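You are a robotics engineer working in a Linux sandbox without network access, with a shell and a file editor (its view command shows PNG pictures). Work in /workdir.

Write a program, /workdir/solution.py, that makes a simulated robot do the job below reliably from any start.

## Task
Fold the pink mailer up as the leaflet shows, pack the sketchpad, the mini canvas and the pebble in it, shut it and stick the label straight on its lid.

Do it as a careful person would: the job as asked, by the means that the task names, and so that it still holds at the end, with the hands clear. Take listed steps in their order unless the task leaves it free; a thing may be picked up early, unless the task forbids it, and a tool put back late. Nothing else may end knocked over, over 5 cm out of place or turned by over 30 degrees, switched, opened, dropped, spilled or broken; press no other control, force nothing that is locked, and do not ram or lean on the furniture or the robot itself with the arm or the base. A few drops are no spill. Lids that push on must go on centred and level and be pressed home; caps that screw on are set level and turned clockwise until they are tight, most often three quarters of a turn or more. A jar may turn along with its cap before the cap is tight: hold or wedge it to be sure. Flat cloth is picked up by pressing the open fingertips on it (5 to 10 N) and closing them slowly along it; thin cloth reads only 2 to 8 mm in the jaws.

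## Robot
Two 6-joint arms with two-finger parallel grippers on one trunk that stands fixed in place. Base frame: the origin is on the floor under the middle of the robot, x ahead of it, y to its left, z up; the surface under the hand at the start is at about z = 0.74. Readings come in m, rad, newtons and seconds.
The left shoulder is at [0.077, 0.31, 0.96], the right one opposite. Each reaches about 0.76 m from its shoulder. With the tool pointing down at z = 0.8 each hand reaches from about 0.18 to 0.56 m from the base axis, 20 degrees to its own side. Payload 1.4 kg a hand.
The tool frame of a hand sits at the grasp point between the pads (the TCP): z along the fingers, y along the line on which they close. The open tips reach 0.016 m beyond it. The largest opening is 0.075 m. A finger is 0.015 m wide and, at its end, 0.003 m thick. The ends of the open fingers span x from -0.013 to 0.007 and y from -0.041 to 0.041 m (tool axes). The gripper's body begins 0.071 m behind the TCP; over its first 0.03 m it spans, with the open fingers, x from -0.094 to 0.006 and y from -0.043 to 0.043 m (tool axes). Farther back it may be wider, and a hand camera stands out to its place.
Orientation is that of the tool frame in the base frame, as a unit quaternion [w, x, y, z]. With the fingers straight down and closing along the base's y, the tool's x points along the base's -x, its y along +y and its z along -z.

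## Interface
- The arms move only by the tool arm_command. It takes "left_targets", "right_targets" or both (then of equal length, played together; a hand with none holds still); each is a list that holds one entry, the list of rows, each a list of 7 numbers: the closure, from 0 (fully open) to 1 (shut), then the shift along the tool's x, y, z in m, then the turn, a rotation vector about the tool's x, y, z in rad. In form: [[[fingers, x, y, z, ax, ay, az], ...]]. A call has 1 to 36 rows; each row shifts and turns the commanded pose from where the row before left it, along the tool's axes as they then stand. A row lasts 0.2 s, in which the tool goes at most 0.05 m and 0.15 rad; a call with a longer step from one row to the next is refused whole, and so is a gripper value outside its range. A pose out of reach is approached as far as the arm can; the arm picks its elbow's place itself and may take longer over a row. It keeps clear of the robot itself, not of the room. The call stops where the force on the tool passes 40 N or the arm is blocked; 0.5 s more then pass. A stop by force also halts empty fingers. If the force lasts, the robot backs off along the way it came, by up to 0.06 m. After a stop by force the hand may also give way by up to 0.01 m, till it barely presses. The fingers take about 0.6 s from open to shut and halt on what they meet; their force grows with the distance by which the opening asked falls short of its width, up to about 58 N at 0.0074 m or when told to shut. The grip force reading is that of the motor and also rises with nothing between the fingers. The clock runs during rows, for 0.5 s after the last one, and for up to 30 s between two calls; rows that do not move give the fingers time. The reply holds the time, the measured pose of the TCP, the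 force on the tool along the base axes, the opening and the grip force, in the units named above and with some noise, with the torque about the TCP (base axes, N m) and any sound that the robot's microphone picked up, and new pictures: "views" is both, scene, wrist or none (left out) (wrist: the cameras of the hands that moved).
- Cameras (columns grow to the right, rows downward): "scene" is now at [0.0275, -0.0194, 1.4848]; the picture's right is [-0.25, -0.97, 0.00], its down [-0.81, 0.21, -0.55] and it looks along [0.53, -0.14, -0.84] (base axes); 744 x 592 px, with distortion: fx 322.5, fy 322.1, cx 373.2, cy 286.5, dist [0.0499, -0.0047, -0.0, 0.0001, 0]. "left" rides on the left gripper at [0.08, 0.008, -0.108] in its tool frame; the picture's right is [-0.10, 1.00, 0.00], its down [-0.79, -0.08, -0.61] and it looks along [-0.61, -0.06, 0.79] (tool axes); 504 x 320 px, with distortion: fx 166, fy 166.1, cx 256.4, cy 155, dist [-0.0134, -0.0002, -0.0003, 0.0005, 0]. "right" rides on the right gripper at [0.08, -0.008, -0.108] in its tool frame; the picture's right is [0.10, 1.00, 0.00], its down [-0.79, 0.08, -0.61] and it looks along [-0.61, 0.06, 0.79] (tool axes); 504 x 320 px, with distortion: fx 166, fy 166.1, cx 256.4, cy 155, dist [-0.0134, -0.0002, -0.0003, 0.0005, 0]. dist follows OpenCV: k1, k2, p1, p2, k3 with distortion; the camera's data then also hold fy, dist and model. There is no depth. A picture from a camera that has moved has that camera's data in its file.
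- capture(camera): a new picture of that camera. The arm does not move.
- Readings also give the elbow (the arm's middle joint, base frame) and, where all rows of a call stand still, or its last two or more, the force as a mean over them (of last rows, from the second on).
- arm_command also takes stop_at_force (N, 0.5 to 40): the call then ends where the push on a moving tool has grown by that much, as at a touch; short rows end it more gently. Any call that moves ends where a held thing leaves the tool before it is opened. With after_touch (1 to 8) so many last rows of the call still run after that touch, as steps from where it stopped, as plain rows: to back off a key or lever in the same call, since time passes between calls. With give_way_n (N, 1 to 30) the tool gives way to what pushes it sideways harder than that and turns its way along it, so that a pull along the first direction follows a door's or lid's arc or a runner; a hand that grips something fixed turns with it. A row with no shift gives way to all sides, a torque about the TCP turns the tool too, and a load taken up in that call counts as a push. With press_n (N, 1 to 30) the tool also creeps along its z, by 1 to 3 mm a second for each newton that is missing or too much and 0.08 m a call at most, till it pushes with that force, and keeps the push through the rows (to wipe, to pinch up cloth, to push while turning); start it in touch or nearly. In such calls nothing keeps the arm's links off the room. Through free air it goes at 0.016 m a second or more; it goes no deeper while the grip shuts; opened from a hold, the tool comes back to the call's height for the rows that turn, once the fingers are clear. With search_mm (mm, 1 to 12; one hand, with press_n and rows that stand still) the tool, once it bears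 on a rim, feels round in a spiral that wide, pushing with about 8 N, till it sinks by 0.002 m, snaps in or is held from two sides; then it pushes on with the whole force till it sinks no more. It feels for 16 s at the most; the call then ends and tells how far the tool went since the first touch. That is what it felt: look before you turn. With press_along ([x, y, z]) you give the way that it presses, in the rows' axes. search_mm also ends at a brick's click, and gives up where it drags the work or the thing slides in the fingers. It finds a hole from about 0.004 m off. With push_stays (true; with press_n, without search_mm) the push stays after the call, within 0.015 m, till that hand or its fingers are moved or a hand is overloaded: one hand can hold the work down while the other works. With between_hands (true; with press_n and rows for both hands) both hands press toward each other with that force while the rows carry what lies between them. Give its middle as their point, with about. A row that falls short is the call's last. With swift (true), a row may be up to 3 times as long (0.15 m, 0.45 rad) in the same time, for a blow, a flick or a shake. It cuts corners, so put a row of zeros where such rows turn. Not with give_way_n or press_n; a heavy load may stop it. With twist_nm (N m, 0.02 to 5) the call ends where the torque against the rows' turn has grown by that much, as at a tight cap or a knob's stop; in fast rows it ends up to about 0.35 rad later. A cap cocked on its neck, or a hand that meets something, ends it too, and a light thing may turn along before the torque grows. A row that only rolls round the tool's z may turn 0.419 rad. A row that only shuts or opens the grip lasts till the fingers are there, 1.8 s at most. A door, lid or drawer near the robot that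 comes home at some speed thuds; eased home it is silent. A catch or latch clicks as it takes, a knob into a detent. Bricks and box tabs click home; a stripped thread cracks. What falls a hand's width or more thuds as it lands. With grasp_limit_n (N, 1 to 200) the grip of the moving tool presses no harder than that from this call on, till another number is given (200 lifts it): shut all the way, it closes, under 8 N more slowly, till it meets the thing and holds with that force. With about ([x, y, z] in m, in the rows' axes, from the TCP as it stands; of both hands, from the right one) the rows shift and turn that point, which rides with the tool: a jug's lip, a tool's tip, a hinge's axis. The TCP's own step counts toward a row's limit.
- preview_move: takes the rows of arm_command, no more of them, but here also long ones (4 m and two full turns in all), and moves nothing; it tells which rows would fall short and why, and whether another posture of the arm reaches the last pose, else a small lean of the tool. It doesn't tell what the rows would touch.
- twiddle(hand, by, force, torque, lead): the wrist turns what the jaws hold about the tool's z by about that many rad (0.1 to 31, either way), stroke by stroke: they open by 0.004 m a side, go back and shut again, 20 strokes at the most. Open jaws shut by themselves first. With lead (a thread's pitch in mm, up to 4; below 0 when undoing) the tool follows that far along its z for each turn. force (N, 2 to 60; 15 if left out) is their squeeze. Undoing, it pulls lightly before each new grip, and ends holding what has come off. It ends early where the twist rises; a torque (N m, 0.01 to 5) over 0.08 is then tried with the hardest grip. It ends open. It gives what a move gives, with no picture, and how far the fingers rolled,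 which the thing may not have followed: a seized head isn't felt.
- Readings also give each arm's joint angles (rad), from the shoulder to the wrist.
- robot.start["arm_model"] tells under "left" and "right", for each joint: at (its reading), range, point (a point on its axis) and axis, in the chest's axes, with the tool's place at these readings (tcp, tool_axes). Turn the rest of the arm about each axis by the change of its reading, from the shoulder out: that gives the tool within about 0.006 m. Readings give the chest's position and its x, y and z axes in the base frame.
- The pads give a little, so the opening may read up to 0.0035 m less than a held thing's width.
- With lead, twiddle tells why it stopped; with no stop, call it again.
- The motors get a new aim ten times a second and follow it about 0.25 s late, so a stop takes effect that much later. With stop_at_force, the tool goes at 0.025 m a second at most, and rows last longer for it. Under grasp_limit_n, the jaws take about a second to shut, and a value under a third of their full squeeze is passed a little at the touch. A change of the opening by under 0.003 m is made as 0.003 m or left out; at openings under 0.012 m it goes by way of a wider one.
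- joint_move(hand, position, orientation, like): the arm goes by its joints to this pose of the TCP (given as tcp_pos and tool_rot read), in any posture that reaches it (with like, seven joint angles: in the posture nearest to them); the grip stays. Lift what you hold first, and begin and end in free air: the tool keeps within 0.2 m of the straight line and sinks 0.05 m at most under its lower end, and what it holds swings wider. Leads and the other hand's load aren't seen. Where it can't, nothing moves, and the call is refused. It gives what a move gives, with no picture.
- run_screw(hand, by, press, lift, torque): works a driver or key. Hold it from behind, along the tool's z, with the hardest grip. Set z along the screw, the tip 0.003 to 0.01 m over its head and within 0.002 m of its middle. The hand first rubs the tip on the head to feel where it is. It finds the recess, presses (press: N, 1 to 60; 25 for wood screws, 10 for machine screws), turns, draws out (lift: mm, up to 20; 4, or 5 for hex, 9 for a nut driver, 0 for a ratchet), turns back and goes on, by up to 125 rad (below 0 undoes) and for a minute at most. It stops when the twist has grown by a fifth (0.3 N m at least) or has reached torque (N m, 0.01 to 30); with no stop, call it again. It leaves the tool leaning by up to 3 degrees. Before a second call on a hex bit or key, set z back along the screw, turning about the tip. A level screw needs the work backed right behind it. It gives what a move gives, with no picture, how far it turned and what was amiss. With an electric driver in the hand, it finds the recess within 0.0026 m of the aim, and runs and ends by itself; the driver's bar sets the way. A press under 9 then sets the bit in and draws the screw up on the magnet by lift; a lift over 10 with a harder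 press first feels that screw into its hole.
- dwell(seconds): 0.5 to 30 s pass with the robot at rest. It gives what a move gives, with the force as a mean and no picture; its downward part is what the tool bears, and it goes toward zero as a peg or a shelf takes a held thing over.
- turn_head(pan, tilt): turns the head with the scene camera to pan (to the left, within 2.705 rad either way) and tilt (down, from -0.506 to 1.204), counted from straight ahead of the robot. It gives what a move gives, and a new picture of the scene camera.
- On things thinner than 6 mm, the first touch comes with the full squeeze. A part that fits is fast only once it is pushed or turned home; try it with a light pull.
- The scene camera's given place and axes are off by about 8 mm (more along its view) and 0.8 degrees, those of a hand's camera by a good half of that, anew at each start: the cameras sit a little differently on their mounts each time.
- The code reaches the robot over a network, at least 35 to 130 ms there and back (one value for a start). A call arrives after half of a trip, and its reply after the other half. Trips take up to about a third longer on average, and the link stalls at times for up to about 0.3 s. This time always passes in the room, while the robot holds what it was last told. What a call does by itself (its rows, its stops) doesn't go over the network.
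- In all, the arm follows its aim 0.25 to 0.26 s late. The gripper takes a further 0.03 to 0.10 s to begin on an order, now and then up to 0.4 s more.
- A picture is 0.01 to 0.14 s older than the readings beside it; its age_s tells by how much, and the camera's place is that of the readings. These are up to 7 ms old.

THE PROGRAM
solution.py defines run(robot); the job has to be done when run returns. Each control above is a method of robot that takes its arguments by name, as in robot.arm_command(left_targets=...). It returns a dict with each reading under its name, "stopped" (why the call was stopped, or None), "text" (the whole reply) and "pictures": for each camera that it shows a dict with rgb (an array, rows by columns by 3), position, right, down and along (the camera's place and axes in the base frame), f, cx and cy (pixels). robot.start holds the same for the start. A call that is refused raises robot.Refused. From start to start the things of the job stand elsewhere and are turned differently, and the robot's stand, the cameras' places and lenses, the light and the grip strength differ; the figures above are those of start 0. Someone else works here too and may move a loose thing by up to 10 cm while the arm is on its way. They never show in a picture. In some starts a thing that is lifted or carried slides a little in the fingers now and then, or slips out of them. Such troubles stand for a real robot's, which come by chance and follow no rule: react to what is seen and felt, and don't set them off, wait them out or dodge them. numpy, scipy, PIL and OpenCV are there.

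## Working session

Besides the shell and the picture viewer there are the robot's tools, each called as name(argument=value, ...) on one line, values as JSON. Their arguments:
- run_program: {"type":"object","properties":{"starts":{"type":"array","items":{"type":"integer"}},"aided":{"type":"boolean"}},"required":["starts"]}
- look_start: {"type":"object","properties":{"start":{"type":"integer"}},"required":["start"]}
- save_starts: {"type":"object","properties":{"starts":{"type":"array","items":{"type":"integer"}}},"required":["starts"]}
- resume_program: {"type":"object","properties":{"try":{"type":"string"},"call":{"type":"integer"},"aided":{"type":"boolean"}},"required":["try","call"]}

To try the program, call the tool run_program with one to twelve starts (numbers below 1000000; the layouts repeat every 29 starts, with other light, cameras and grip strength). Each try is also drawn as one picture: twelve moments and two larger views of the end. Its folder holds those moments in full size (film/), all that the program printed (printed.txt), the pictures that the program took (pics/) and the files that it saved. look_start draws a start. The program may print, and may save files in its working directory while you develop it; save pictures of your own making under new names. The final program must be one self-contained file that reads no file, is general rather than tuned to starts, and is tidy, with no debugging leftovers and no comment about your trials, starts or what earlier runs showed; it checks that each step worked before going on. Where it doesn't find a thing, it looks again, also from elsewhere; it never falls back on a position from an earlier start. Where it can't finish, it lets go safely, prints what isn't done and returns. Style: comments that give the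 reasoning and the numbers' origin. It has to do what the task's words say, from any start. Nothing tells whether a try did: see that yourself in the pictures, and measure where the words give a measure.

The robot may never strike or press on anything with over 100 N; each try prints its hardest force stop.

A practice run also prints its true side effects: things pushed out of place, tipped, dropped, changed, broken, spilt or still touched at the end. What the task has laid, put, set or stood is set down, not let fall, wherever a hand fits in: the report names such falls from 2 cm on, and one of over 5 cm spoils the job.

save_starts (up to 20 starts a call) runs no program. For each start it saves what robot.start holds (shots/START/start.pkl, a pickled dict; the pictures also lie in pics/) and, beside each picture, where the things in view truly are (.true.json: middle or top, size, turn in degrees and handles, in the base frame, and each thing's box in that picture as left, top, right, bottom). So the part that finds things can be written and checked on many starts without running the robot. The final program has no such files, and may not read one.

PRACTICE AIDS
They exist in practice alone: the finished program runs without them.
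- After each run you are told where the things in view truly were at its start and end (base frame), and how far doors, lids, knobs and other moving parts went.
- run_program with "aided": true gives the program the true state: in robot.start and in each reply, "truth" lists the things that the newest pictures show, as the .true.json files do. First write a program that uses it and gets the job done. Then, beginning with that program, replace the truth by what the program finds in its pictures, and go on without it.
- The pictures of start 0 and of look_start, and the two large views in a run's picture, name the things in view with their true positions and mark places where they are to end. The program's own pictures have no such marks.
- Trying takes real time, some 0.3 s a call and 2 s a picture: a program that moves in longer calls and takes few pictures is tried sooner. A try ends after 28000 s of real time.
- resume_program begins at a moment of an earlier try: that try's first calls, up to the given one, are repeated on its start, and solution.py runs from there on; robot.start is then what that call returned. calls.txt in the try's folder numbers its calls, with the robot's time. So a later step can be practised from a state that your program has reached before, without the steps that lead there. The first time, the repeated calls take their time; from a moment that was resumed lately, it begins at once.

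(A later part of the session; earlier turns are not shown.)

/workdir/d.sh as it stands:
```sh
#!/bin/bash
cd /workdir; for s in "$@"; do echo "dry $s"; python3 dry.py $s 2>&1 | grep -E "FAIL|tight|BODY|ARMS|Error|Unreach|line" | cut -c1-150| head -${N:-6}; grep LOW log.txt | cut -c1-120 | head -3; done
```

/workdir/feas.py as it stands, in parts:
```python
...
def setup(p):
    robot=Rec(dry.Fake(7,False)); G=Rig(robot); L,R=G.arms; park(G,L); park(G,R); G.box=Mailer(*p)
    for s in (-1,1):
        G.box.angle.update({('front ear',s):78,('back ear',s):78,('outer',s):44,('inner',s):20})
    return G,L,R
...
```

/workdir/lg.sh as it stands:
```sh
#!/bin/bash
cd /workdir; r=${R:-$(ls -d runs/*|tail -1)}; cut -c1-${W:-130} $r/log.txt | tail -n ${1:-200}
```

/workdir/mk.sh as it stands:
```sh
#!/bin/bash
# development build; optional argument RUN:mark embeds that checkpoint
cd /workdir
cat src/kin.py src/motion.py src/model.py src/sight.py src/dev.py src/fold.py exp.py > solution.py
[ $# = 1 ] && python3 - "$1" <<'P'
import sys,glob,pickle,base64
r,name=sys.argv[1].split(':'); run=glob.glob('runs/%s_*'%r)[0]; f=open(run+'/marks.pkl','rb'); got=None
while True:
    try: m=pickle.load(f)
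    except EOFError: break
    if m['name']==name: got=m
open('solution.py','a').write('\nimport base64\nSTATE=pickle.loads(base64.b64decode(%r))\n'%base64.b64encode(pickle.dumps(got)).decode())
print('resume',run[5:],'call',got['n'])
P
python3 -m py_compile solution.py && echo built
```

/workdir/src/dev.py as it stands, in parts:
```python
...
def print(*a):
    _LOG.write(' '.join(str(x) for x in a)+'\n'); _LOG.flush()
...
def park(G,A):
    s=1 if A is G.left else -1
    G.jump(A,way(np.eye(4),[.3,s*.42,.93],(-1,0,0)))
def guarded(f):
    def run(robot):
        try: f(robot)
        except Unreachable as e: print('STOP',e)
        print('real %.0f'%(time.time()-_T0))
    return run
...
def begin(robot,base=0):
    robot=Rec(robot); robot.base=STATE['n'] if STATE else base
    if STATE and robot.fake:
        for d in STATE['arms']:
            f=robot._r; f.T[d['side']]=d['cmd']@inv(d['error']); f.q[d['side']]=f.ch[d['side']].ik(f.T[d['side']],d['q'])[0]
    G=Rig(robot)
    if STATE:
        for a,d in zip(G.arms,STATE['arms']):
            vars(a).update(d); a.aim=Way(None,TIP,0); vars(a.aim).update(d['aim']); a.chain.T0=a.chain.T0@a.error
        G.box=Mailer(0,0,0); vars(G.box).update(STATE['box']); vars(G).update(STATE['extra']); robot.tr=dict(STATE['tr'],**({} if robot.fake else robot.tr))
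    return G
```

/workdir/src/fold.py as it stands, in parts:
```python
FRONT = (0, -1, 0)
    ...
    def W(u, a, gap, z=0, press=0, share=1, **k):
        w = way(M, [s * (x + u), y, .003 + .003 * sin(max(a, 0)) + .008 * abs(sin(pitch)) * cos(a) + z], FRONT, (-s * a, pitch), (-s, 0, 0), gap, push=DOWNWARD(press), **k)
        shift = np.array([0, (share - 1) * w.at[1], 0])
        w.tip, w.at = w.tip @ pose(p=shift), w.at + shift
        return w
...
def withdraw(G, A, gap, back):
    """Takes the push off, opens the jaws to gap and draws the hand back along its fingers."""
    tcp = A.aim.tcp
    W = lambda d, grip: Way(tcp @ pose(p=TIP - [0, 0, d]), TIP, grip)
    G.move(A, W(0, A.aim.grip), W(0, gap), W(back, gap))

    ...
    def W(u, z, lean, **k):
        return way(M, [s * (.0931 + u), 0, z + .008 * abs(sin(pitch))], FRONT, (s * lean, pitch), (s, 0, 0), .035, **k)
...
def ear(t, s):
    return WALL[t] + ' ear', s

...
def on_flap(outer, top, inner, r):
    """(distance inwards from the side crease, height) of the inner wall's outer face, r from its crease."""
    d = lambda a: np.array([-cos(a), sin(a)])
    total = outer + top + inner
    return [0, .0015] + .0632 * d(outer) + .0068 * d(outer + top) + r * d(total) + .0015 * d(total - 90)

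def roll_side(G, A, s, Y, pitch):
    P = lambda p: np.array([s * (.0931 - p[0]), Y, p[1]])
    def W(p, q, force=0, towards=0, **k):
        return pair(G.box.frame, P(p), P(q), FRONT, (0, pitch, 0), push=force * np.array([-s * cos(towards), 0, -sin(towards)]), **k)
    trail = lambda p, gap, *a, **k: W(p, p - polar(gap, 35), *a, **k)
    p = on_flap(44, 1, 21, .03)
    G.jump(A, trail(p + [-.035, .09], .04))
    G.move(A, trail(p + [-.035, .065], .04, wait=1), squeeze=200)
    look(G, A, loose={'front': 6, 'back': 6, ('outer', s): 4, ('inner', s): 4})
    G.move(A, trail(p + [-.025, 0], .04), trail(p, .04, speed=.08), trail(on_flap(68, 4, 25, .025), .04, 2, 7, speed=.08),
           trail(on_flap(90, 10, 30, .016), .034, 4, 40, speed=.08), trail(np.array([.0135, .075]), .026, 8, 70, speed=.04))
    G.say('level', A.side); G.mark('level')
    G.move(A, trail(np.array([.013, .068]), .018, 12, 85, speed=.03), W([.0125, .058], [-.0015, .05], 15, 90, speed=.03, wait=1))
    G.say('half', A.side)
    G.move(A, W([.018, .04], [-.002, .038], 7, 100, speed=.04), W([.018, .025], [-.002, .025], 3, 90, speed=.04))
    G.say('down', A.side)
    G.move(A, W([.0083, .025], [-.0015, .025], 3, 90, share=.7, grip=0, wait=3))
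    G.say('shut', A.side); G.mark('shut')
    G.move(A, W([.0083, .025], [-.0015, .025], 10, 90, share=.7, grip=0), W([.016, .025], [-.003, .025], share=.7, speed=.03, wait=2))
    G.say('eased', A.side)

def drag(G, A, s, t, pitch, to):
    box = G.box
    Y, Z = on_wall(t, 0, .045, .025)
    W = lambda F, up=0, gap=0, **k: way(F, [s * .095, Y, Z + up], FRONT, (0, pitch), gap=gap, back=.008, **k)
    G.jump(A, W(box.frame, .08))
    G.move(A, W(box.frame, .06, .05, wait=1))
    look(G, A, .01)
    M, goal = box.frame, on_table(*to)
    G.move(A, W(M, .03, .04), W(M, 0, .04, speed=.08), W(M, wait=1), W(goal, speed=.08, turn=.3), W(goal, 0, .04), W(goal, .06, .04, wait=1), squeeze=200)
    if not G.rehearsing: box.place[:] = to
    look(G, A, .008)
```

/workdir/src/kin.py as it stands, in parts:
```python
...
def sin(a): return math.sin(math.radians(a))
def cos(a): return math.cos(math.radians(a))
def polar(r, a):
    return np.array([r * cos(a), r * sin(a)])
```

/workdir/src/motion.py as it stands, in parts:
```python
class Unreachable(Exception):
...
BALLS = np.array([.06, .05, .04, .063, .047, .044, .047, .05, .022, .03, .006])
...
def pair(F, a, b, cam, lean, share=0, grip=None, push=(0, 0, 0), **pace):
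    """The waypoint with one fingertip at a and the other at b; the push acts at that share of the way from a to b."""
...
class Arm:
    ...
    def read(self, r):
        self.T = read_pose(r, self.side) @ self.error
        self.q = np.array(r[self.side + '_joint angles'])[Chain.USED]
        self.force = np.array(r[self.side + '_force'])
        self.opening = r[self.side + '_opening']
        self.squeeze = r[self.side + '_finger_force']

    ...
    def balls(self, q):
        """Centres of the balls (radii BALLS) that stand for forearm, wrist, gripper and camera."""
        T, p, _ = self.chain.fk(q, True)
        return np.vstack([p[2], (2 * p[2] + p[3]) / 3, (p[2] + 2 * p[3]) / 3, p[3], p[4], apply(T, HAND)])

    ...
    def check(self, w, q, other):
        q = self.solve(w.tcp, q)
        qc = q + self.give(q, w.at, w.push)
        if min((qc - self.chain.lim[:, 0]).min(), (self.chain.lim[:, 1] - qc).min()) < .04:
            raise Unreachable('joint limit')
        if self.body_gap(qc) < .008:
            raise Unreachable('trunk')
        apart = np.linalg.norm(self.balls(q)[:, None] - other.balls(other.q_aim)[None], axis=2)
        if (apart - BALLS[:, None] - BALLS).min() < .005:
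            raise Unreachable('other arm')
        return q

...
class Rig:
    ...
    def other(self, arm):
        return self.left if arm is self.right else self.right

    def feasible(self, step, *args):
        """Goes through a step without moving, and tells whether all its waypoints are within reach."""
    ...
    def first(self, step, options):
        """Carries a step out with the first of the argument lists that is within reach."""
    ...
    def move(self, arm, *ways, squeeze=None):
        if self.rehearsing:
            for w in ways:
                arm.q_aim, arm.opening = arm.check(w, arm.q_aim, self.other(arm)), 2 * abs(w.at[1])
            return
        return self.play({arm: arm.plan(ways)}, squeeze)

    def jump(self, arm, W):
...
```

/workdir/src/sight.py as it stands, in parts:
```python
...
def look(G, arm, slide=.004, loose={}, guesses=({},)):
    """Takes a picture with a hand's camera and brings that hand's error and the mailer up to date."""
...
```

```bash
cd /workdir; python3 - <<'P'
import cv2,glob,numpy as np
fs=sorted(glob.glob('runs/040_start7/pics/*left.png'))[-5:-1]
ims=[cv2.resize(cv2.imread(f)[70:230,190:350],None,fx=3,fy=3,interpolation=cv2.INTER_CUBIC) for f in fs]
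cv2.imwrite('m1.png',np.clip(np.hstack(ims[:3]).astype(float)*1.6,0,255).astype(np.uint8)); print(fs)
P
```

```text
['runs/040_start7/pics/241_left.png', 'runs/040_start7/pics/243_left.png', 'runs/040_start7/pics/245_left.png', 'runs/040_start7/pics/247_left.png']
```

View /workdir/m1.png

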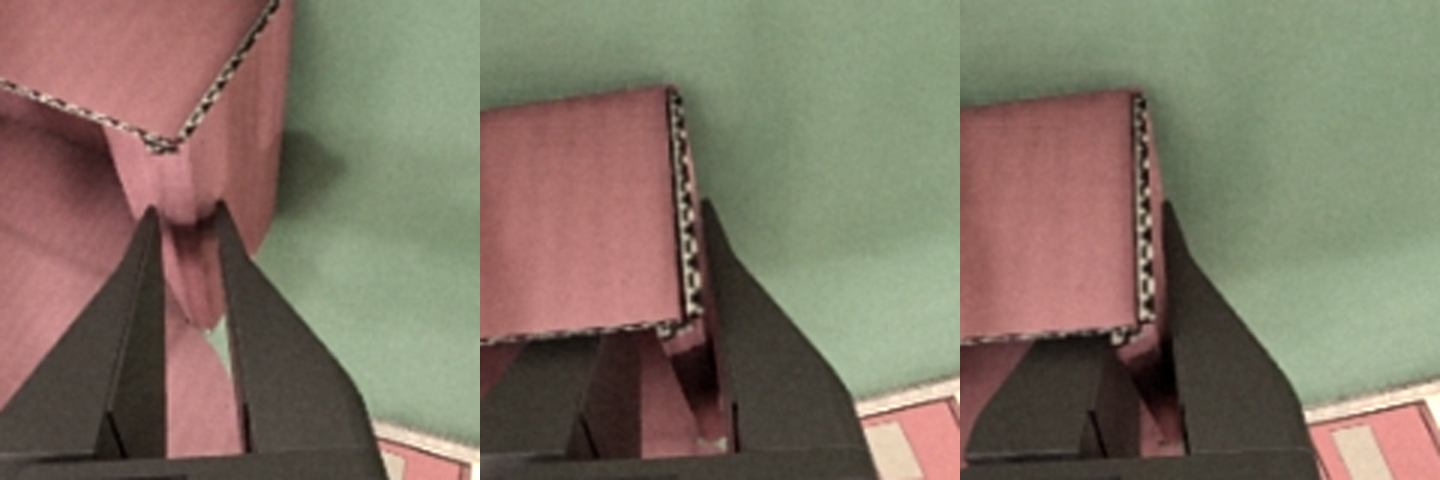

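```bash
cd /workdir
python3 - <<'P'
s=open('src/fold.py').read()
a=s.index("    G.move(A, trail(np.array([.013, .068])"); b=s.index("def drag")
s=s[:a]+'''    G.move(A, trail(np.array([.015, .068]), .021, 11, 85, speed=.03), trail(np.array([.015, .060]), .0205, 14, 90, speed=.03, wait=1))
    G.say('half', A.side)
    V = lambda gap, lean, *a, **k: W([-.0015, .052] + polar(gap, lean), [-.0015, .052], *a, share=.7, **k)
    G.move(A, V(.014, 20, 14, 90, grip=.006, turn=.3))
    G.say('down', A.side)
    G.move(A, V(.0098, -4, 12, 90, grip=0, turn=.3, wait=2))
    G.say('shut', A.side); G.mark('shut')
    G.move(A, V(.0098, -4, 3, 90, grip=0), W([.016, .052], [-.003, .052], share=.7, speed=.03, wait=2))
    G.say('eased', A.side)

'''+s[b:]
open('src/fold.py','w').write(s)
P
./mk.sh 038:alone; MAILER=.4,-.123,-127 timeout 200 ./d.sh 7; grep -E "STOP|roll|no" log.txt
```

```text
resume 038_start7 call 188
built
dry 7
  no [-1, -0.012, -18] left hand: [0.521 0.057 0.908]
roll_side ['left', -1, -0.012, -25]
```

resume_program(try="038_start7", call=188, aided=true)

```text
start 7: the program ran to its end; ended at 374 s after 12 calls; force stops 0; side effects: mailer right front ear is still touched; mailer right back ear is still touched; mailer left side is still touched; mailer left inner is still touched; mailer flap is still touched; picture: runs/041_start7/film.png
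truly, at the start (base frame, m): pink mailer middle [0.429, -0.146, 0.741], turned -77.0 degrees; sketchpad middle [0.447, 0.382, 0.754], turned -40.0 degrees; pink mailer inside top [0.433, -0.145, 0.743], turned -77.0 degrees; mini canvas middle [0.537, 0.363, 0.754], turned -124.0 degrees; pebble middle [0.487, 0.3, 0.755], turned 52.0 degrees; label middle [0.614, 0.251, 0.821], turned -128.0 degrees; pink mailer left front ear middle [0.316, -0.053, 0.741], turned to -0.0 degrees (shut 90.0, open 0.0); pink mailer left wall top middle [0.394, 0.01, 0.741], turned to 0.0 degrees (shut 90.0, open 0.0); pink mailer left inner wall middle [0.386, 0.043, 0.741], turned to 0.0 degrees (shut 90.0, open 0.0); pink mailer left outer wall middle [0.401, -0.024, 0.741], turned to -0.0 degrees (shut 90.0, open 0.0); pink mailer front wall middle [0.341, -0.166, 0.741], turned to 0.0 degrees (shut 90.0, open 0.0); pink mailer left back ear middle [0.49, -0.013, 0.741], turned to 0.0 degrees (shut 90.0, open 0.0); pink mailer back wall middle [0.518, -0.126, 0.741], turned to -0.0 degrees (shut 90.0, open 0.0); pink mailer right front ear middle [0.368, -0.279, 0.741], turned to -0.0 degrees (shut 90.0, open 0.0); pink mailer left lid wing middle [0.581, -0.003, 0.741], turned to 0.0 degrees (shut 90.0, open 0.0); pink mailer right outer wall middle [0.457, -0.268, 0.741], turned to -0.0 degrees (shut 90.0, open 0.0)
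truly, at the end (base frame, m): pink mailer middle [0.406, -0.123, 0.741], turned -127.0 degrees; pink mailer inside top [0.409, -0.125, 0.743], turned -127.0 degrees; label middle [0.614, 0.251, 0.821], turned -128.0 degrees; pink mailer left wall top middle [0.46, -0.052, 0.805], turned to 80.8 degrees (shut 90.0, open 0.0); pink mailer left front ear middle [0.435, -0.032, 0.771], turned to 90.0 degrees (shut 90.0, open 0.0); pink mailer left inner wall middle [0.454, -0.06, 0.775], turned to 85.4 degrees (shut 90.0, open 0.0); pink mailer left outer wall middle [0.462, -0.049, 0.773], turned to 90.4 degrees (shut 90.0, open 0.0); pink mailer right front ear middle [0.325, -0.175, 0.771], turned to 89.3 degrees (shut 90.0, open 0.0); pink mailer right wall top middle [0.319, -0.237, 0.786], turned to 0.8 degrees (shut 90.0, open 0.0); pink mailer right outer wall middle [0.335, -0.216, 0.762], turned to 41.5 degrees (shut 90.0, open 0.0); pink mailer right back ear middle [0.376, -0.214, 0.771], turned to 88.3 degrees (shut 90.0, open 0.0); pink mailer right inner wall middle [0.308, -0.25, 0.815], turned to 18.8 degrees (shut 90.0, open 0.0); pink mailer right lid wing middle [0.389, -0.243, 0.863], turned to -1.4 degrees (shut 90.0, open 0.0); pink mailer front wall middle [0.359, -0.087, 0.773], turned to 91.2 degrees (shut 90.0, open 0.0); pink mailer left lid wing middle [0.517, -0.076, 0.863], turned to -0.9 degrees (shut 90.0, open 0.0); pink mailer back wall middle [0.452, -0.158, 0.773], turned to 91.2 degrees (shut 90.0, open 0.0)
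truly, parts that move: pink mailer left front ear turns from 90 (shut) to 0 (open) degrees: -0 at the start, -0 to 90 on the way, 90 at the end; pink mailer left wall top turns from 90 (shut) to 0 (open) degrees: 0 at the start, 0 to 85.1 on the way, 80.8 at the end; pink mailer left inner wall turns from 90 (shut) to 0 (open) degrees: 0 at the start, 0 to 85.4 on the way, 85.4 at the end; pink mailer left outer wall turns from 90 (shut) to 0 (open) degrees: -0 at the start, -0 to 90.4 on the way, 90.4 at the end; pink mailer front wall turns from 90 (shut) to 0 (open) degrees: 0 at the start, 0 to 92 on the way, 91.2 at the end; pink mailer left back ear turns from 90 (shut) to 0 (open) degrees: 0 at the start, 0 to 90 on the way, 90 at the end; pink mailer back wall turns from 90 (shut) to 0 (open) degrees: -0 at the start, -0 to 91.4 on the way, 91.2 at the end; pink mailer right front ear turns from 90 (shut) to 0 (open) degrees: -0 at the start, -0 to 89.4 on the way, 89.3 at the end
```

```bash
cd /workdir; W=150 ./lg.sh
```

```text
roll_side ['left', -1, -0.012, -25]
 .1 l [-206 -16 154] e [-2 -3 -2] [-0 0 0] F [1 -1 1] g29.8/0  
 .2 l [-188 -14 140] e [0 -1 -2] [-0 0 0] F [-0 1 1] g39.9/0  
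look3 l  172/104 dm[-8 -2 -2] E[2 4 2][1 2 -2] front=92(92) back=90(91) Lo=38 Li=20(21)
 .4 l [-72 -21 71] e [1 -6 -4] [-2 -1 0] F [-3 1 7] g26.0/1  
level LBE=90 LFE=90 LIW=42 LLW=-1 LOW=90 LWT=44 RBE=88 RFE=89 RIW=19 RLW=-1 ROW=42 RWT=1 m=[406 -123 741]/-127.0/0
MARK level 193
 .6 l [-70 -23 51] e [1 -8 -9] [-2 0 0] F [-1 -0 14] g21.5/12  
half FW=91 LBE=90 LFE=90 LIW=76 LOW=90 LWT=70 RBE=88 RFE=89 RIW=19 RLW=-1 ROW=42 RWT=1 m=[406 -123 741]/-127.0/0
 .8 l [-86 -22 46] e [-1 -8 -7] [-2 1 -0] F [1 1 13] g13.5/44  
down FW=91 LBE=90 LFE=90 LIW=81 LOW=89 LWT=85 RBE=88 RFE=89 RIW=19 RLW=-1 ROW=42 RWT=1 m=[406 -123 741]/-127.0/0
 .10 l [-80 -21 50] e [6 -7 -2] [-2 -5 1] F [-2 -0 13] g12.5/39  
shut FW=91 LBE=90 LFE=90 LIW=85 LOW=90 LWT=81 RBE=88 RFE=89 RIW=19 RLW=-1 ROW=42 RWT=1 m=[406 -123 741]/-127.0/0
MARK shut 199
 .12 l [-78 -21 50] e [0 0 0] [0 0 0] F [-2 1 14] g12.5/38  left hand out of reach, approached as far as the arm can: row 1 (row 1: the arm would meet
STOP out of reach, approached as far as the arm can: row 1 (row 1: the arm would meet the other arm; short by 0.027 m and 0.087 rad)
right_tcp_pos: [0.3429, -0.1975,
real 34
```

```bash
cd /workdir
python3 - <<'P'
s=open('src/fold.py').read()
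a=s.index("    G.move(A, trail(np.array([.015, .068])"); b=s.index("def drag")
s=s[:a]+'''    G.move(A, trail(np.array([.014, .068]), .020, 11, 85, speed=.03), trail(np.array([.0135, .061]), .018, 14, 90, speed=.03))
    G.say('half', A.side)
    V = lambda gap, lean, *a, **k: W([-.0015, .052] + polar(gap, lean), [-.0015, .052], *a, share=.7, **k)
    G.move(A, V(.014, 10, 16, 90, grip=.009, turn=.3))
    G.say('rolled', A.side)
    G.move(A, V(.02, 8, 8, 90), W([.02, .035], [-.002, .033], 2, 90, speed=.04), W([.02, .015], [-.002, .015], 0, 90, speed=.04))
    G.say('down', A.side)
    G.move(A, W([.0083, .015], [-.0015, .015], share=.7, grip=0, wait=3))
    G.say('shut', A.side); G.mark('shut')
    G.move(A, W([.016, .015], [-.003, .015], share=.7, speed=.03, wait=2))
    G.say('eased', A.side)

'''+s[b:]
open('src/fold.py','w').write(s)
s=open('src/motion.py').read()
s=s.replace("""        apart = np.linalg.norm(self.balls(q)[:, None] - other.balls(other.q_aim)[None], axis=2)
        if (apart - BALLS[:, None] - BALLS).min() < .005:
            raise Unreachable('other arm')""","""        for joints in (q, qc):
            apart = np.linalg.norm(self.balls(joints)[:, None] - other.balls(other.q_aim)[None], axis=2)
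            if (apart - BALLS[:, None] - BALLS).min() < .005:
                raise Unreachable('other arm')""")
open('src/motion.py','w').write(s)
P
./mk.sh 038:alone; MAILER=.4,-.123,-127 timeout 200 ./d.sh 7; grep -E "STOP|roll|no" log.txt
```

```text
resume 038_start7 call 188
built
dry 7
  no [-1, -0.012, -18] left hand: [0.521 0.057 0.908]
roll_side ['left', -1, -0.012, -25]
rolled m=[400 -123 741]/-127.0/0
```

resume_program(try="038_start7", call=188, aided=true)

```text
start 7: the program ran to its end; ended at 379 s after 17 calls; force stops 0; side effects: mailer right front ear is still touched; mailer right back ear is still touched; mailer flap is still touched; picture: runs/042_start7/film.png
truly, at the start (base frame, m): pink mailer middle [0.429, -0.146, 0.741], turned -77.0 degrees; sketchpad middle [0.447, 0.382, 0.754], turned -40.0 degrees; pink mailer inside top [0.433, -0.145, 0.743], turned -77.0 degrees; mini canvas middle [0.537, 0.363, 0.754], turned -124.0 degrees; pebble middle [0.487, 0.3, 0.755], turned 52.0 degrees; label middle [0.614, 0.251, 0.821], turned -128.0 degrees; pink mailer left front ear middle [0.316, -0.053, 0.741], turned to -0.0 degrees (shut 90.0, open 0.0); pink mailer left wall top middle [0.394, 0.01, 0.741], turned to 0.0 degrees (shut 90.0, open 0.0); pink mailer left inner wall middle [0.386, 0.043, 0.741], turned to 0.0 degrees (shut 90.0, open 0.0); pink mailer left outer wall middle [0.401, -0.024, 0.741], turned to -0.0 degrees (shut 90.0, open 0.0); pink mailer front wall middle [0.341, -0.166, 0.741], turned to 0.0 degrees (shut 90.0, open 0.0); pink mailer left back ear middle [0.49, -0.013, 0.741], turned to 0.0 degrees (shut 90.0, open 0.0); pink mailer back wall middle [0.518, -0.126, 0.741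], turned to -0.0 degrees (shut 90.0, open 0.0); pink mailer right front ear middle [0.368, -0.279, 0.741], turned to -0.0 degrees (shut 90.0, open 0.0); pink mailer left lid wing middle [0.581, -0.003, 0.741], turned to 0.0 degrees (shut 90.0, open 0.0); pink mailer right outer wall middle [0.457, -0.268, 0.741], turned to -0.0 degrees (shut 90.0, open 0.0)
truly, at the end (base frame, m): pink mailer middle [0.406, -0.124, 0.741], turned -128.0 degrees; pink mailer inside top [0.409, -0.126, 0.743], turned -128.0 degrees; pink mailer right front ear middle [0.325, -0.175, 0.771], turned to 89.9 degrees (shut 90.0, open 0.0); pink mailer right wall top middle [0.318, -0.237, 0.786], turned to 0.8 degrees (shut 90.0, open 0.0); pink mailer right outer wall middle [0.334, -0.216, 0.762], turned to 41.5 degrees (shut 90.0, open 0.0); pink mailer right back ear middle [0.376, -0.215, 0.771], turned to 89.3 degrees (shut 90.0, open 0.0); pink mailer right inner wall middle [0.307, -0.251, 0.815], turned to 18.8 degrees (shut 90.0, open 0.0); pink mailer right lid wing middle [0.388, -0.244, 0.863], turned to -1.4 degrees (shut 90.0, open 0.0); pink mailer left wall top middle [0.461, -0.053, 0.806], turned to 71.1 degrees (shut 90.0, open 0.0); pink mailer left front ear middle [0.436, -0.033, 0.771], turned to 89.6 degrees (shut 90.0, open 0.0); pink mailer left inner wall middle [0.459, -0.056, 0.776], turned to 107.9 degrees (shut 90.0, open 0.0); pink mailer left outer wall middle [0.463, -0.05, 0.773], turned to 89.9 degrees (shut 90.0, open 0.0); pink mailer front wall middle [0.36, -0.088, 0.773], turned to 91.2 degrees (shut 90.0, open 0.0); pink mailer back wall middle [0.452, -0.16, 0.773], turned to 91.2 degrees (shut 90.0, open 0.0); pink mailer lid middle [0.452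, -0.16, 0.862], turned to -2.7 degrees (shut 90.0, open 0.0); pink mailer left lid wing middle [0.517, -0.077, 0.863], turned to -1.0 degrees (shut 90.0, open 0.0)
truly, parts that move: pink mailer left front ear turns from 90 (shut) to 0 (open) degrees: -0 at the start, -0 to 90 on the way, 89.6 at the end; pink mailer left wall top turns from 90 (shut) to 0 (open) degrees: 0 at the start, 0 to 96.8 on the way, 71.1 at the end; pink mailer left inner wall turns from 90 (shut) to 0 (open) degrees: 0 at the start, 0 to 110.1 on the way, 107.9 at the end; pink mailer left outer wall turns from 90 (shut) to 0 (open) degrees: -0 at the start, -0 to 90.4 on the way, 89.9 at the end; pink mailer front wall turns from 90 (shut) to 0 (open) degrees: 0 at the start, 0 to 92 on the way, 91.2 at the end; pink mailer left back ear turns from 90 (shut) to 0 (open) degrees: 0 at the start, 0 to 90 on the way, 89.6 at the end; pink mailer back wall turns from 90 (shut) to 0 (open) degrees: -0 at the start, -0 to 91.4 on the way, 91.2 at the end; pink mailer right front ear turns from 90 (shut) to 0 (open) degrees: -0 at the start, -0 to 89.9 on the way, 89.9 at the end
```

```bash
cd /workdir; W=170 ./lg.sh
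```

```text
roll_side ['left', -1, -0.012, -25]
 .1 l [-205 -15 153] e [-1 -3 -3] [-1 0 0] F [-0 1 1] g29.8/0  
 .2 l [-188 -15 137] e [-0 -3 -5] [-1 -0 0] F [2 -1 -0] g39.9/0  
look3 l  181/102 dm[-8 -3 -2] E[2 4 1][1 2 -2] front=92(92) back=90(91) Lo=38 Li=20(21)
 .4 l [-71 -21 69] e [2 -6 -6] [-2 -0 -0] F [-2 1 7] g26.0/1  
level LBE=90 LFE=90 LIW=40 LLW=-1 LOW=90 LWT=53 RBE=88 RFE=89 RIW=19 RLW=-1 ROW=42 RWT=1 m=[406 -123 741]/-127.0/0
MARK level 193
 .6 l [-73 -22 59] e [-0 -7 -2] [-2 -0 0] F [-1 1 15] g18.4/5  
half LBE=90 LFE=90 LIW=56 LLW=-1 LOW=90 LWT=73 RBE=88 RFE=89 RIW=19 RLW=-1 ROW=42 RWT=1 m=[406 -123 741]/-127.0/0
 .8 l [-82 -24 46] e [2 -10 -7] [-2 -2 0] F [-2 2 15] g13.7/56  
rolled FW=91 LBE=90 LFE=90 LIW=66 LOW=89 LWT=96 RBE=88 RFE=90 RIW=19 RLW=-1 ROW=42 RWT=1 m=[406 -123 741]/-127.0/0
 .10 l [-63 -24 26] e [3 -9 11] [-2 -2 -0] F [-1 -3 7] g23.4/13  
down FW=91 LBE=90 LFE=90 LIW=65 LOW=89 LWT=97 RBE=89 RFE=90 RIW=19 RLW=-1 ROW=42 RWT=1 m=[406 -123 741]/-127.0/0
 .12 l [-84 -24 27] e [2 -8 12] [-2 -2 1] F [1 -2 8] g8.4/56  
shut FW=91 LBE=90 LFE=90 LIW=110 LOW=90 LWT=70 RBE=89 RFE=90 RIW=19 RLW=-1 ROW=42 RWT=1 m=[406 -124 741]/-128.0/0
MARK shut 201
 .14 l [-84 -21 12] e [1 -5 -3] [-1 -0 0] F [1 -1 -0] g19.4/0  
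eased FW=91 LBE=90 LFE=90 LIW=108 LOW=90 LWT=70 RBE=89 RFE=90 RIW=19 RLW=-1 ROW=42 RWT=1 m=[406 -124 741]/-128.0/0
 .16 l [-81 -59 105] e [-0 -0 -1] [0 0 -0] F [0 1 0] g30.4/0  
off BW=91 FW=91 LFE=90 LIW=108 LOW=90 LWT=71 RBE=89 RFE=90 RIW=19 RLW=-1 ROW=42 RWT=1 m=[406 -124 741]/-128.0/0
real 38
```

```bash
cd /workdir
cat > exp.py <<'E'
@guarded
def run(robot):
    G=begin(robot); L,R=G.arms; s=-1; A=L; Y=-.012; pitch=-25
    P = lambda p: np.array([s * (.0931 - p[0]), Y, p[1]])
    def W(p, q, force=0, towards=90, **k):
        return pair(G.box.frame, P(p), P(q), FRONT, (0, pitch, 0), push=force * np.array([-s * cos(towards), 0, -sin(towards)]), **k)
    G.move(A, W([.0083, .015], [-.0015, .015], 6, share=.5, grip=0, wait=1), W([.0083, .015], [-.0015, .015], 6, share=.5, grip=0, wait=4), squeeze=6); G.say('light','left')
    G.move(A, W([.0083, .015], [-.0015, .015], 2, share=.5, grip=0, wait=4), squeeze=2); G.say('lighter','left')
    G.move(A, W([.016, .015], [-.003, .015], share=.5, wait=2),W([.016, .085], [-.003, .085], share=.5), squeeze=200)
    T=lambda z,f=0,**k: W([.007,z],[.005,z],f,share=.5,grip=0,**k)
    G.move(A,T(.085,wait=2),T(.069,speed=.03),T(.069,10)); G.say('10','left')
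    G.move(A,T(.069,22,wait=3)); G.say('22','left')
    G.move(A,T(.069),T(.1)); G.say('off','left')
E
./mk.sh 042:shut; MAILER=.4,-.123,-127 timeout 200 ./d.sh 7; grep -E "STOP|roll|no" log.txt
```

```text
resume 042_start7 call 201
built
dry 7
```

resume_program(try="042_start7", call=201, aided=true)

```text
start 7: the program ran to its end; ended at 387 s after 11 calls; force stops 0; side effects: mailer right front ear is still touched; mailer right back ear is still touched; mailer flap is still touched; picture: runs/043_start7/film.png
truly, at the start (base frame, m): pink mailer middle [0.429, -0.146, 0.741], turned -77.0 degrees; sketchpad middle [0.447, 0.382, 0.754], turned -40.0 degrees; pink mailer inside top [0.433, -0.145, 0.743], turned -77.0 degrees; mini canvas middle [0.537, 0.363, 0.754], turned -124.0 degrees; pebble middle [0.487, 0.3, 0.755], turned 52.0 degrees; label middle [0.614, 0.251, 0.821], turned -128.0 degrees; pink mailer left front ear middle [0.316, -0.053, 0.741], turned to -0.0 degrees (shut 90.0, open 0.0); pink mailer left wall top middle [0.394, 0.01, 0.741], turned to 0.0 degrees (shut 90.0, open 0.0); pink mailer left inner wall middle [0.386, 0.043, 0.741], turned to 0.0 degrees (shut 90.0, open 0.0); pink mailer left outer wall middle [0.401, -0.024, 0.741], turned to -0.0 degrees (shut 90.0, open 0.0); pink mailer front wall middle [0.341, -0.166, 0.741], turned to 0.0 degrees (shut 90.0, open 0.0); pink mailer left back ear middle [0.49, -0.013, 0.741], turned to 0.0 degrees (shut 90.0, open 0.0); pink mailer back wall middle [0.518, -0.126, 0.741], turned to -0.0 degrees (shut 90.0, open 0.0); pink mailer right front ear middle [0.368, -0.279, 0.741], turned to -0.0 degrees (shut 90.0, open 0.0); pink mailer left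 lid wing middle [0.581, -0.003, 0.741], turned to 0.0 degrees (shut 90.0, open 0.0); pink mailer right outer wall middle [0.457, -0.268, 0.741], turned to -0.0 degrees (shut 90.0, open 0.0)
truly, at the end (base frame, m): pink mailer middle [0.406, -0.124, 0.741], turned -128.0 degrees; pink mailer inside top [0.409, -0.126, 0.743], turned -128.0 degrees; pink mailer left wall top middle [0.461, -0.053, 0.804], turned to 90.7 degrees (shut 90.0, open 0.0); pink mailer right front ear middle [0.325, -0.175, 0.771], turned to 89.9 degrees (shut 90.0, open 0.0); pink mailer right wall top middle [0.318, -0.237, 0.786], turned to 0.8 degrees (shut 90.0, open 0.0); pink mailer right outer wall middle [0.334, -0.216, 0.762], turned to 41.5 degrees (shut 90.0, open 0.0); pink mailer right back ear middle [0.376, -0.215, 0.771], turned to 89.5 degrees (shut 90.0, open 0.0); pink mailer right inner wall middle [0.307, -0.251, 0.815], turned to 18.8 degrees (shut 90.0, open 0.0); pink mailer left front ear middle [0.436, -0.033, 0.771], turned to 89.5 degrees (shut 90.0, open 0.0); pink mailer left inner wall middle [0.459, -0.055, 0.773], turned to 89.6 degrees (shut 90.0, open 0.0); pink mailer left outer wall middle [0.463, -0.05, 0.773], turned to 89.6 degrees (shut 90.0, open 0.0); pink mailer right lid wing middle [0.388, -0.244, 0.863], turned to -1.4 degrees (shut 90.0, open 0.0); pink mailer left lid wing middle [0.517, -0.077, 0.863], turned to -0.9 degrees (shut 90.0, open 0.0); pink mailer front wall middle [0.36, -0.088, 0.773], turned to 91.2 degrees (shut 90.0, open 0.0); pink mailer back wall middle [0.452, -0.16, 0.773], turned to 91.2 degrees (shut 90.0, open 0.0); pink mailer lid middle [0.452, -0.16, 0.862], turned to -2.7 degrees (shut 90.0, open 0.0)
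truly, parts that move: pink mailer left front ear turns from 90 (shut) to 0 (open) degrees: -0 at the start, -0 to 90 on the way, 89.5 at the end; pink mailer left wall top turns from 90 (shut) to 0 (open) degrees: 0 at the start, 0 to 96.8 on the way, 90.7 at the end; pink mailer left inner wall turns from 90 (shut) to 0 (open) degrees: 0 at the start, 0 to 110.1 on the way, 89.6 at the end; pink mailer left outer wall turns from 90 (shut) to 0 (open) degrees: -0 at the start, -0 to 90.4 on the way, 89.6 at the end; pink mailer front wall turns from 90 (shut) to 0 (open) degrees: 0 at the start, 0 to 92 on the way, 91.2 at the end; pink mailer left back ear turns from 90 (shut) to 0 (open) degrees: 0 at the start, 0 to 90 on the way, 89.5 at the end; pink mailer back wall turns from 90 (shut) to 0 (open) degrees: -0 at the start, -0 to 91.4 on the way, 91.2 at the end; pink mailer right front ear turns from 90 (shut) to 0 (open) degrees: -0 at the start, -0 to 89.9 on the way, 89.9 at the end
```

```bash
cd /workdir; W=190 ./lg.sh
```

```text
 .1 l [-81 -25 25] e [3 -9 10] [-2 -1 0] F [-0 -3 12] g9.1/10  
light FW=91 LBE=90 LFE=90 LIW=108 LOW=90 LWT=72 RBE=89 RFE=90 RIW=19 RLW=-1 ROW=42 RWT=1 m=[406 -124 741]/-128.0/0
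 .3 l [-82 -23 23] e [2 -7 8] [-1 -1 0] F [-1 -3 6] g9.5/4  
lighter FW=91 LBE=90 LFE=90 LIW=107 LOW=90 LWT=73 RBE=89 RFE=90 RIW=19 RLW=-1 ROW=42 RWT=1 m=[406 -124 741]/-128.0/0
 .5 l [-80 -15 86] e [1 1 1] [0 -0 0] F [-0 1 -0] g19.4/0  
 .6 l [-81 -18 69] e [0 -1 0] [-0 -0 -0] F [-0 -1 12] g0.0/39  heard: click, click
10 LBE=90 LFE=90 LIW=96 LLW=-1 LOW=90 LWT=83 RBE=90 RFE=90 RIW=19 RLW=-1 ROW=42 RWT=1 m=[406 -124 741]/-128.0/0
 .8 l [-80 -22 63] e [1 -6 -6] [-2 -0 -0] F [1 1 20] g0.0/38  
22 LBE=90 LFE=90 LIW=90 LLW=-1 LOW=90 LWT=91 RBE=90 RFE=90 RIW=19 RLW=-1 ROW=42 RWT=1 m=[406 -124 741]/-128.0/0
 .10 l [-83 -19 94] e [-2 -3 -6] [-1 0 -0] F [0 -1 -1] g0.0/39  
off LBE=90 LFE=90 LIW=90 LLW=-1 LOW=90 LWT=91 RBE=90 RFE=90 RIW=19 RLW=-1 ROW=42 RWT=1 m=[406 -124 741]/-128.0/0
real 50
```

```bash
cd /workdir
cat feas.py; python3 - <<'P'
s=open('src/fold.py').read()
a=s.index("def roll_side"); b=s.index("def drag")
s=s[:a]+'''def at_side(box, s, Y, pitch):
    """Waypoints at a side wall: the fingertips at p and q (distance inwards from the wall, height), pushing at an angle below the level."""
    def W(p, q, force=0, slope=90, **k):
        a, b = ([s * (.0931 - d), Y, Z] for d, Z in (p, q))
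        return pair(box.frame, a, b, FRONT, (0, pitch, 0), push=force * np.array([-s * cos(slope), 0, -sin(slope)]), **k)
    return W

def roll_side(G, A, s, Y, pitch):
    W = at_side(G.box, s, Y, pitch)
    trail = lambda p, gap, *a, **k: W(p, p - polar(gap, 35), *a, **k)
    p = on_flap(44, 1, 21, .03)
    G.jump(A, trail(p + [-.035, .09], .04))
    G.move(A, trail(p + [-.035, .065], .04, wait=1), squeeze=200)
    look(G, A, loose={'front': 6, 'back': 6, ('outer', s): 4, ('inner', s): 4})
    G.move(A, trail(p + [-.025, 0], .04), trail(p, .04, speed=.08), trail(on_flap(68, 4, 25, .025), .04, 2, 7, speed=.08),
           trail(on_flap(90, 10, 30, .016), .034, 4, 40, speed=.08), trail([.0135, .075], .026, 8, 70, speed=.04),
           trail([.014, .068], .020, 11, 85, speed=.03), trail([.0135, .061], .018, 14, 90, speed=.03))
    G.say('half', A.side)
    V = lambda gap, lean, *a, **k: W([-.0015, .052] + polar(gap, lean), [-.0015, .052], *a, share=.7, **k)
    G.move(A, V(.014, 10, 16, grip=.009, turn=.3))
    G.say('rolled', A.side)
    G.move(A, V(.023, 8, 8), W([.023, .035], [-.003, .033], 2, speed=.04), W([.024, .022], [-.003, .022], speed=.04),
           W([.0083, .022], [-.0015, .022], share=.7, grip=0, wait=3))
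    G.say('shut', A.side)
    T = lambda Z, *a, **k: W([.007, Z], [.005, Z], *a, share=.5, grip=0, **k)
    G.move(A, W([.016, .022], [-.004, .022], share=.5, wait=1), W([.016, .082], [-.004, .082], share=.5),
           T(.082, wait=1), T(.069, speed=.03), T(.068, 20, wait=2), T(.069), T(.085))
    G.say('home', A.side)
    if not G.rehearsing: G.box.angle.update({(n, s): 90 for n in ('outer', 'top', 'inner', 'front ear', 'back ear')})

def hold_side(G, A, s, Y, pitch, to=None):
    W = lambda Z, gap, *a, **k: at_side(G.box, s, Y, pitch)([.0034 + gap / 2, Z], [.0034 - gap / 2, Z], *a, share=.5, **k)
    G.jump(A, W(.11, .01))
    G.move(A, W(.09, .035), W(.04, .035, speed=.1), W(.04, .0098, grip=0, wait=1), squeeze=200)
    if to is not None:
        old, G.box.place = G.box.place, np.array(to, float)
        try:
            G.move(A, W(.04, .0098, grip=0, speed=.1, turn=.4), W(.04, .0098, 8, grip=0))
        finally:
            if G.rehearsing: G.box.place = old
    else:
        G.move(A, W(.04, .0098, 8, grip=0))
    return lambda: G.move(A, W(.04, .0098, grip=0), W(.04, .035), W(.12, .035))

'''+s[b:]
open('src/fold.py','w').write(s)
s=open('src/dev.py').read()
s=s.replace("""        print('real %.0f'%(time.time()-_T0))""","""        if _G: _G[0].mark('end')
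        print('real %.0f'%(time.time()-_T0))""").replace("def guarded(f):","_G=[]\ndef guarded(f):").replace("    G=Rig(robot)\n","    G=Rig(robot); _G.append(G)\n")
open('src/dev.py','w').write(s)
P
```

```text
import sys,os,itertools
from multiprocessing import Pool
import dry
g={}; exec(open('solution.py').read(),g); globals().update({k:v for k,v in g.items() if k not in('print','__builtins__')})
def setup(p):
    robot=Rec(dry.Fake(7,False)); G=Rig(robot); L,R=G.arms; park(G,L); park(G,R); G.box=Mailer(*p)
    for s in (-1,1):
        G.box.angle.update({('front ear',s):78,('back ear',s):78,('outer',s):44,('inner',s):20})
    return G,L,R
def span(G,A,s,t):
    def one(G,w,pitch):
        Y,Z=on_wall(t,w,.036,.036)
        G.jump(A,way(G.box.frame,[s*.0905,Y,Z],FRONT,(0,pitch),gap=0,push=DOWNWARD(6)))
    a=[p for p in range(-60,61,5) if G.feasible(one,0,p)]; b=[p for p in range(-60,61,5) if G.feasible(one,90,p)]
    if not a or not b: return '-'
    return '%d..%d'%((min(a),max(b)) if t<0 else (max(a),min(b)))
def job(p):
    G,L,R=setup(p)
    return '%s front R %s L %s back R %s L %s'%(p,span(G,R,1,-1),span(G,L,-1,-1),span(G,R,1,1),span(G,L,-1,1))
if __name__=='__main__':
    with Pool(4) as P:
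        for r in P.map(job,[(x,y,a) for x in (.37,.41) for y in (-.14,-.2) for a in (-70,-90,-110,-125)]): print(r)
```

```bash
cd /workdir; nproc; ./mk.sh; cat > f2.py <<'E'
from feas import *
def job(p):
    G,L,R=setup(p); out=[]
    for pl in (-15,-25,-35):
        for pr in (-15,-22,-30):
            def both(G): hold_side(G,L,-1,-.012,pl); roll_side(G,R,1,-.012,pr)
            if G.feasible(both): out.append('%d/%d'%(pl,pr))
    return '%s %s'%(p,' '.join(out) or G.why[:12])
if __name__=='__main__':
    with Pool(4) as P:
        for r in P.map(job,[(x,y,a) for x in (.40,.44) for y in (-.1,-.15,-.2) for a in (-60,-75,-90,-105,-120)]): print(r)
E
time python3 f2.py
```

```text
2
built
(0.4, -0.1, -60) -15/-22 -15/-30 -25/-22 -25/-30 -35/-22 -35/-30
(0.4, -0.1, -75) -15/-15 -15/-22 -15/-30 -25/-15 -25/-22 -25/-30 -35/-15 -35/-22 -35/-30
(0.4, -0.1, -90) -15/-15 -15/-22 -25/-15 -25/-22 -35/-15 -35/-22
(0.4, -0.1, -105) -15/-15 -25/-15 -35/-15
(0.4, -0.1, -120) right hand: 
(0.4, -0.15, -60) -15/-30 -25/-30 -35/-30
(0.4, -0.15, -75) -15/-15 -15/-22 -15/-30 -25/-15 -25/-22 -25/-30 -35/-15 -35/-22 -35/-30
(0.4, -0.15, -90) -15/-15 -15/-22 -15/-30 -25/-15 -25/-22 -25/-30 -35/-15 -35/-22 -35/-30
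(0.4, -0.15, -105) -15/-15 -25/-15 -35/-15
(0.4, -0.15, -120) trunk
(0.4, -0.2, -60) left hand: [
(0.4, -0.2, -75) -15/-22 -15/-30 -25/-22 -25/-30 -35/-22 -35/-30
(0.4, -0.2, -90) -15/-15 -15/-22 -15/-30 -25/-15 -25/-22 -25/-30 -35/-15 -35/-22 -35/-30
(0.4, -0.2, -105) -25/-15 -25/-22 -35/-15 -35/-22
(0.4, -0.2, -120) trunk
(0.44, -0.1, -60) -15/-30 -25/-30 -35/-30
(0.44, -0.1, -75) -15/-15 -15/-22 -15/-30 -25/-15 -25/-22 -25/-30 -35/-15 -35/-22 -35/-30
(0.44, -0.1, -90) -15/-15 -15/-22 -15/-30 -25/-15 -25/-22 -25/-30 -35/-15 -35/-22 -35/-30
(0.44, -0.1, -105) -15/-15 -15/-22 -15/-30 -25/-15 -25/-22 -25/-30 -35/-15 -35/-22 -35/-30
(0.44, -0.1, -120) -15/-15 -15/-22 -25/-15 -25/-22 -35/-15 -35/-22
(0.44, -0.15, -60) right hand: 
(0.44, -0.15, -75) -15/-15 -15/-22 -15/-30 -25/-15 -25/-22 -25/-30 -35/-15 -35/-22 -35/-30
(0.44, -0.15, -90) -15/-15 -15/-22 -15/-30 -25/-15 -25/-22 -25/-30 -35/-15 -35/-22 -35/-30
(0.44, -0.15, -105) -15/-15 -15/-22 -15/-30 -25/-15 -25/-22 -25/-30 -35/-15 -35/-22 -35/-30
(0.44, -0.15, -120) -25/-15 -25/-22 -35/-15 -35/-22
(0.44, -0.2, -60) left hand: [
(0.44, -0.2, -75) -25/-22 -25/-30 -35/-22 -35/-30
(0.44, -0.2, -90) -25/-15 -25/-22 -25/-30 -35/-15 -35/-22 -35/-30
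(0.44, -0.2, -105) -25/-15 -25/-22 -25/-30 -35/-15 -35/-22 -35/-30
(0.44, -0.2, -120) -35/-15 -35/-22
real	0m10.656s
user	0m18.406s
sys	0m0.346s
```

```bash
cd /workdir; cat > exp.py <<'E'
@guarded
def run(robot):
    G=begin(robot); L,R=G.arms
    G.first(roll_side,[(L,-1,-.012,p) for p in (-18,-25,-32)])
    withdraw(G,R,.06,.1); park(G,R); G.say('left done','left'); G.mark('left')
    let=G.first(hold_side,[(L,-1,-.012,p,(.42,-.15,-90)) for p in (-25,-32)])
    G.box.angle.update({ear(-1,1):80,ear(1,1):80})
    G.first(roll_side,[(R,1,-.012,p) for p in (-22,-30,-15)])
    let(); withdraw(G,R,.03,.08); park(G,L); park(G,R); G.say('box','scene')
E
./mk.sh 038:alone; MAILER=.4,-.123,-127 timeout 200 ./d.sh 7; grep -E "STOP|_side|no" log.txt
```

```text
resume 038_start7 call 188
built
dry 7
  no [-1, -0.012, -18] left hand: [0.521 0.057 0.908]
roll_side ['left', -1, -0.012, -25]
hold_side ['left', -1, -0.012, -25, (0.42, -0.15, -90)]
roll_side ['right', 1, -0.012, -22]
```

resume_program(try="038_start7", call=188, aided=true)

```text
start 7: the program ran to its end; ended at 416 s after 35 calls; force stops 0; side effects: none; picture: runs/044_start7/film.png
truly, at the start (base frame, m): pink mailer middle [0.429, -0.146, 0.741], turned -77.0 degrees; sketchpad middle [0.447, 0.382, 0.754], turned -40.0 degrees; pink mailer inside top [0.433, -0.145, 0.743], turned -77.0 degrees; mini canvas middle [0.537, 0.363, 0.754], turned -124.0 degrees; pebble middle [0.487, 0.3, 0.755], turned 52.0 degrees; label middle [0.614, 0.251, 0.821], turned -128.0 degrees; pink mailer left front ear middle [0.316, -0.053, 0.741], turned to -0.0 degrees (shut 90.0, open 0.0); pink mailer left wall top middle [0.394, 0.01, 0.741], turned to 0.0 degrees (shut 90.0, open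 0.0); pink mailer left inner wall middle [0.386, 0.043, 0.741], turned to 0.0 degrees (shut 90.0, open 0.0); pink mailer left outer wall middle [0.401, -0.024, 0.741], turned to -0.0 degrees (shut 90.0, open 0.0); pink mailer front wall middle [0.341, -0.166, 0.741], turned to 0.0 degrees (shut 90.0, open 0.0); pink mailer left back ear middle [0.49, -0.013, 0.741], turned to 0.0 degrees (shut 90.0, open 0.0); pink mailer back wall middle [0.518, -0.126, 0.741], turned to -0.0 degrees (shut 90.0, open 0.0); pink mailer right front ear middle [0.368, -0.279, 0.741], turned to -0.0 degrees (shut 90.0, open 0.0); pink mailer left lid wing middle [0.581, -0.003, 0.741], turned to 0.0 degrees (shut 90.0, open 0.0); pink mailer right outer wall middle [0.457, -0.268, 0.741], turned to -0.0 degrees (shut 90.0, open 0.0)
truly, at the end (base frame, m): pink mailer middle [0.443, -0.09, 0.781], turned -114.0 degrees; sketchpad middle [0.447, 0.382, 0.754], turned -40.0 degrees; mini canvas middle [0.537, 0.363, 0.754], turned -124.0 degrees; pebble middle [0.487, 0.3, 0.755], turned 52.0 degrees; label middle [0.614, 0.251, 0.821], turned -128.0 degrees; pink mailer right inner wall middle [0.426, -0.255, 0.838], turned to 2.7 degrees (shut 90.0, open 0.0); pink mailer right wall top middle [0.418, -0.229, 0.818], turned to 3.0 degrees (shut 90.0, open 0.0); folded white t-shirt middle [0.437, -0.57, 0.771], turned -89.0 degrees; folded teal t-shirt middle [0.447, -0.565, 0.75], turned -91.0 degrees; pink mailer right front ear middle [0.391, -0.169, 0.848], turned to 80.3 degrees (shut 90.0, open 0.0); pink mailer right outer wall middle [0.411, -0.201, 0.798], turned to 47.6 degrees (shut 90.0, open 0.0); pink mailer right back ear middle [0.473, -0.206, 0.768], turned to 79.8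 degrees (shut 90.0, open 0.0); small grey board middle [0.559, 0.294, 0.743], turned -128.0 degrees; pink mailer right lid wing middle [0.552, -0.252, 0.742], turned to -0.8 degrees (shut 90.0, open 0.0); pink mailer front wall middle [0.405, -0.073, 0.851], turned to 52.5 degrees (shut 90.0, open 0.0); pink mailer back wall middle [0.513, -0.12, 0.742], turned to 42.7 degrees (shut 90.0, open 0.0)
truly, parts that move: pink mailer left front ear turns from 90 (shut) to 0 (open) degrees: -0 at the start, -0 to 90 on the way, 77.8 at the end; pink mailer left wall top turns from 90 (shut) to 0 (open) degrees: 0 at the start, 0 to 73.3 on the way, 33.8 at the end; pink mailer left inner wall turns from 90 (shut) to 0 (open) degrees: 0 at the start, 0 to 123.6 on the way, 65.6 at the end; pink mailer left outer wall turns from 90 (shut) to 0 (open) degrees: -0 at the start, -0 to 90.5 on the way, 49.3 at the end; pink mailer front wall turns from 90 (shut) to 0 (open) degrees: 0 at the start, 0 to 92 on the way, 52.5 at the end; pink mailer left back ear turns from 90 (shut) to 0 (open) degrees: 0 at the start, 0 to 90 on the way, 78.3 at the end; pink mailer back wall turns from 90 (shut) to 0 (open) degrees: -0 at the start, -0 to 91.4 on the way, 42.7 at the end; pink mailer right front ear turns from 90 (shut) to 0 (open) degrees: -0 at the start, -0 to 89.9 on the way, 80.3 at the end
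```

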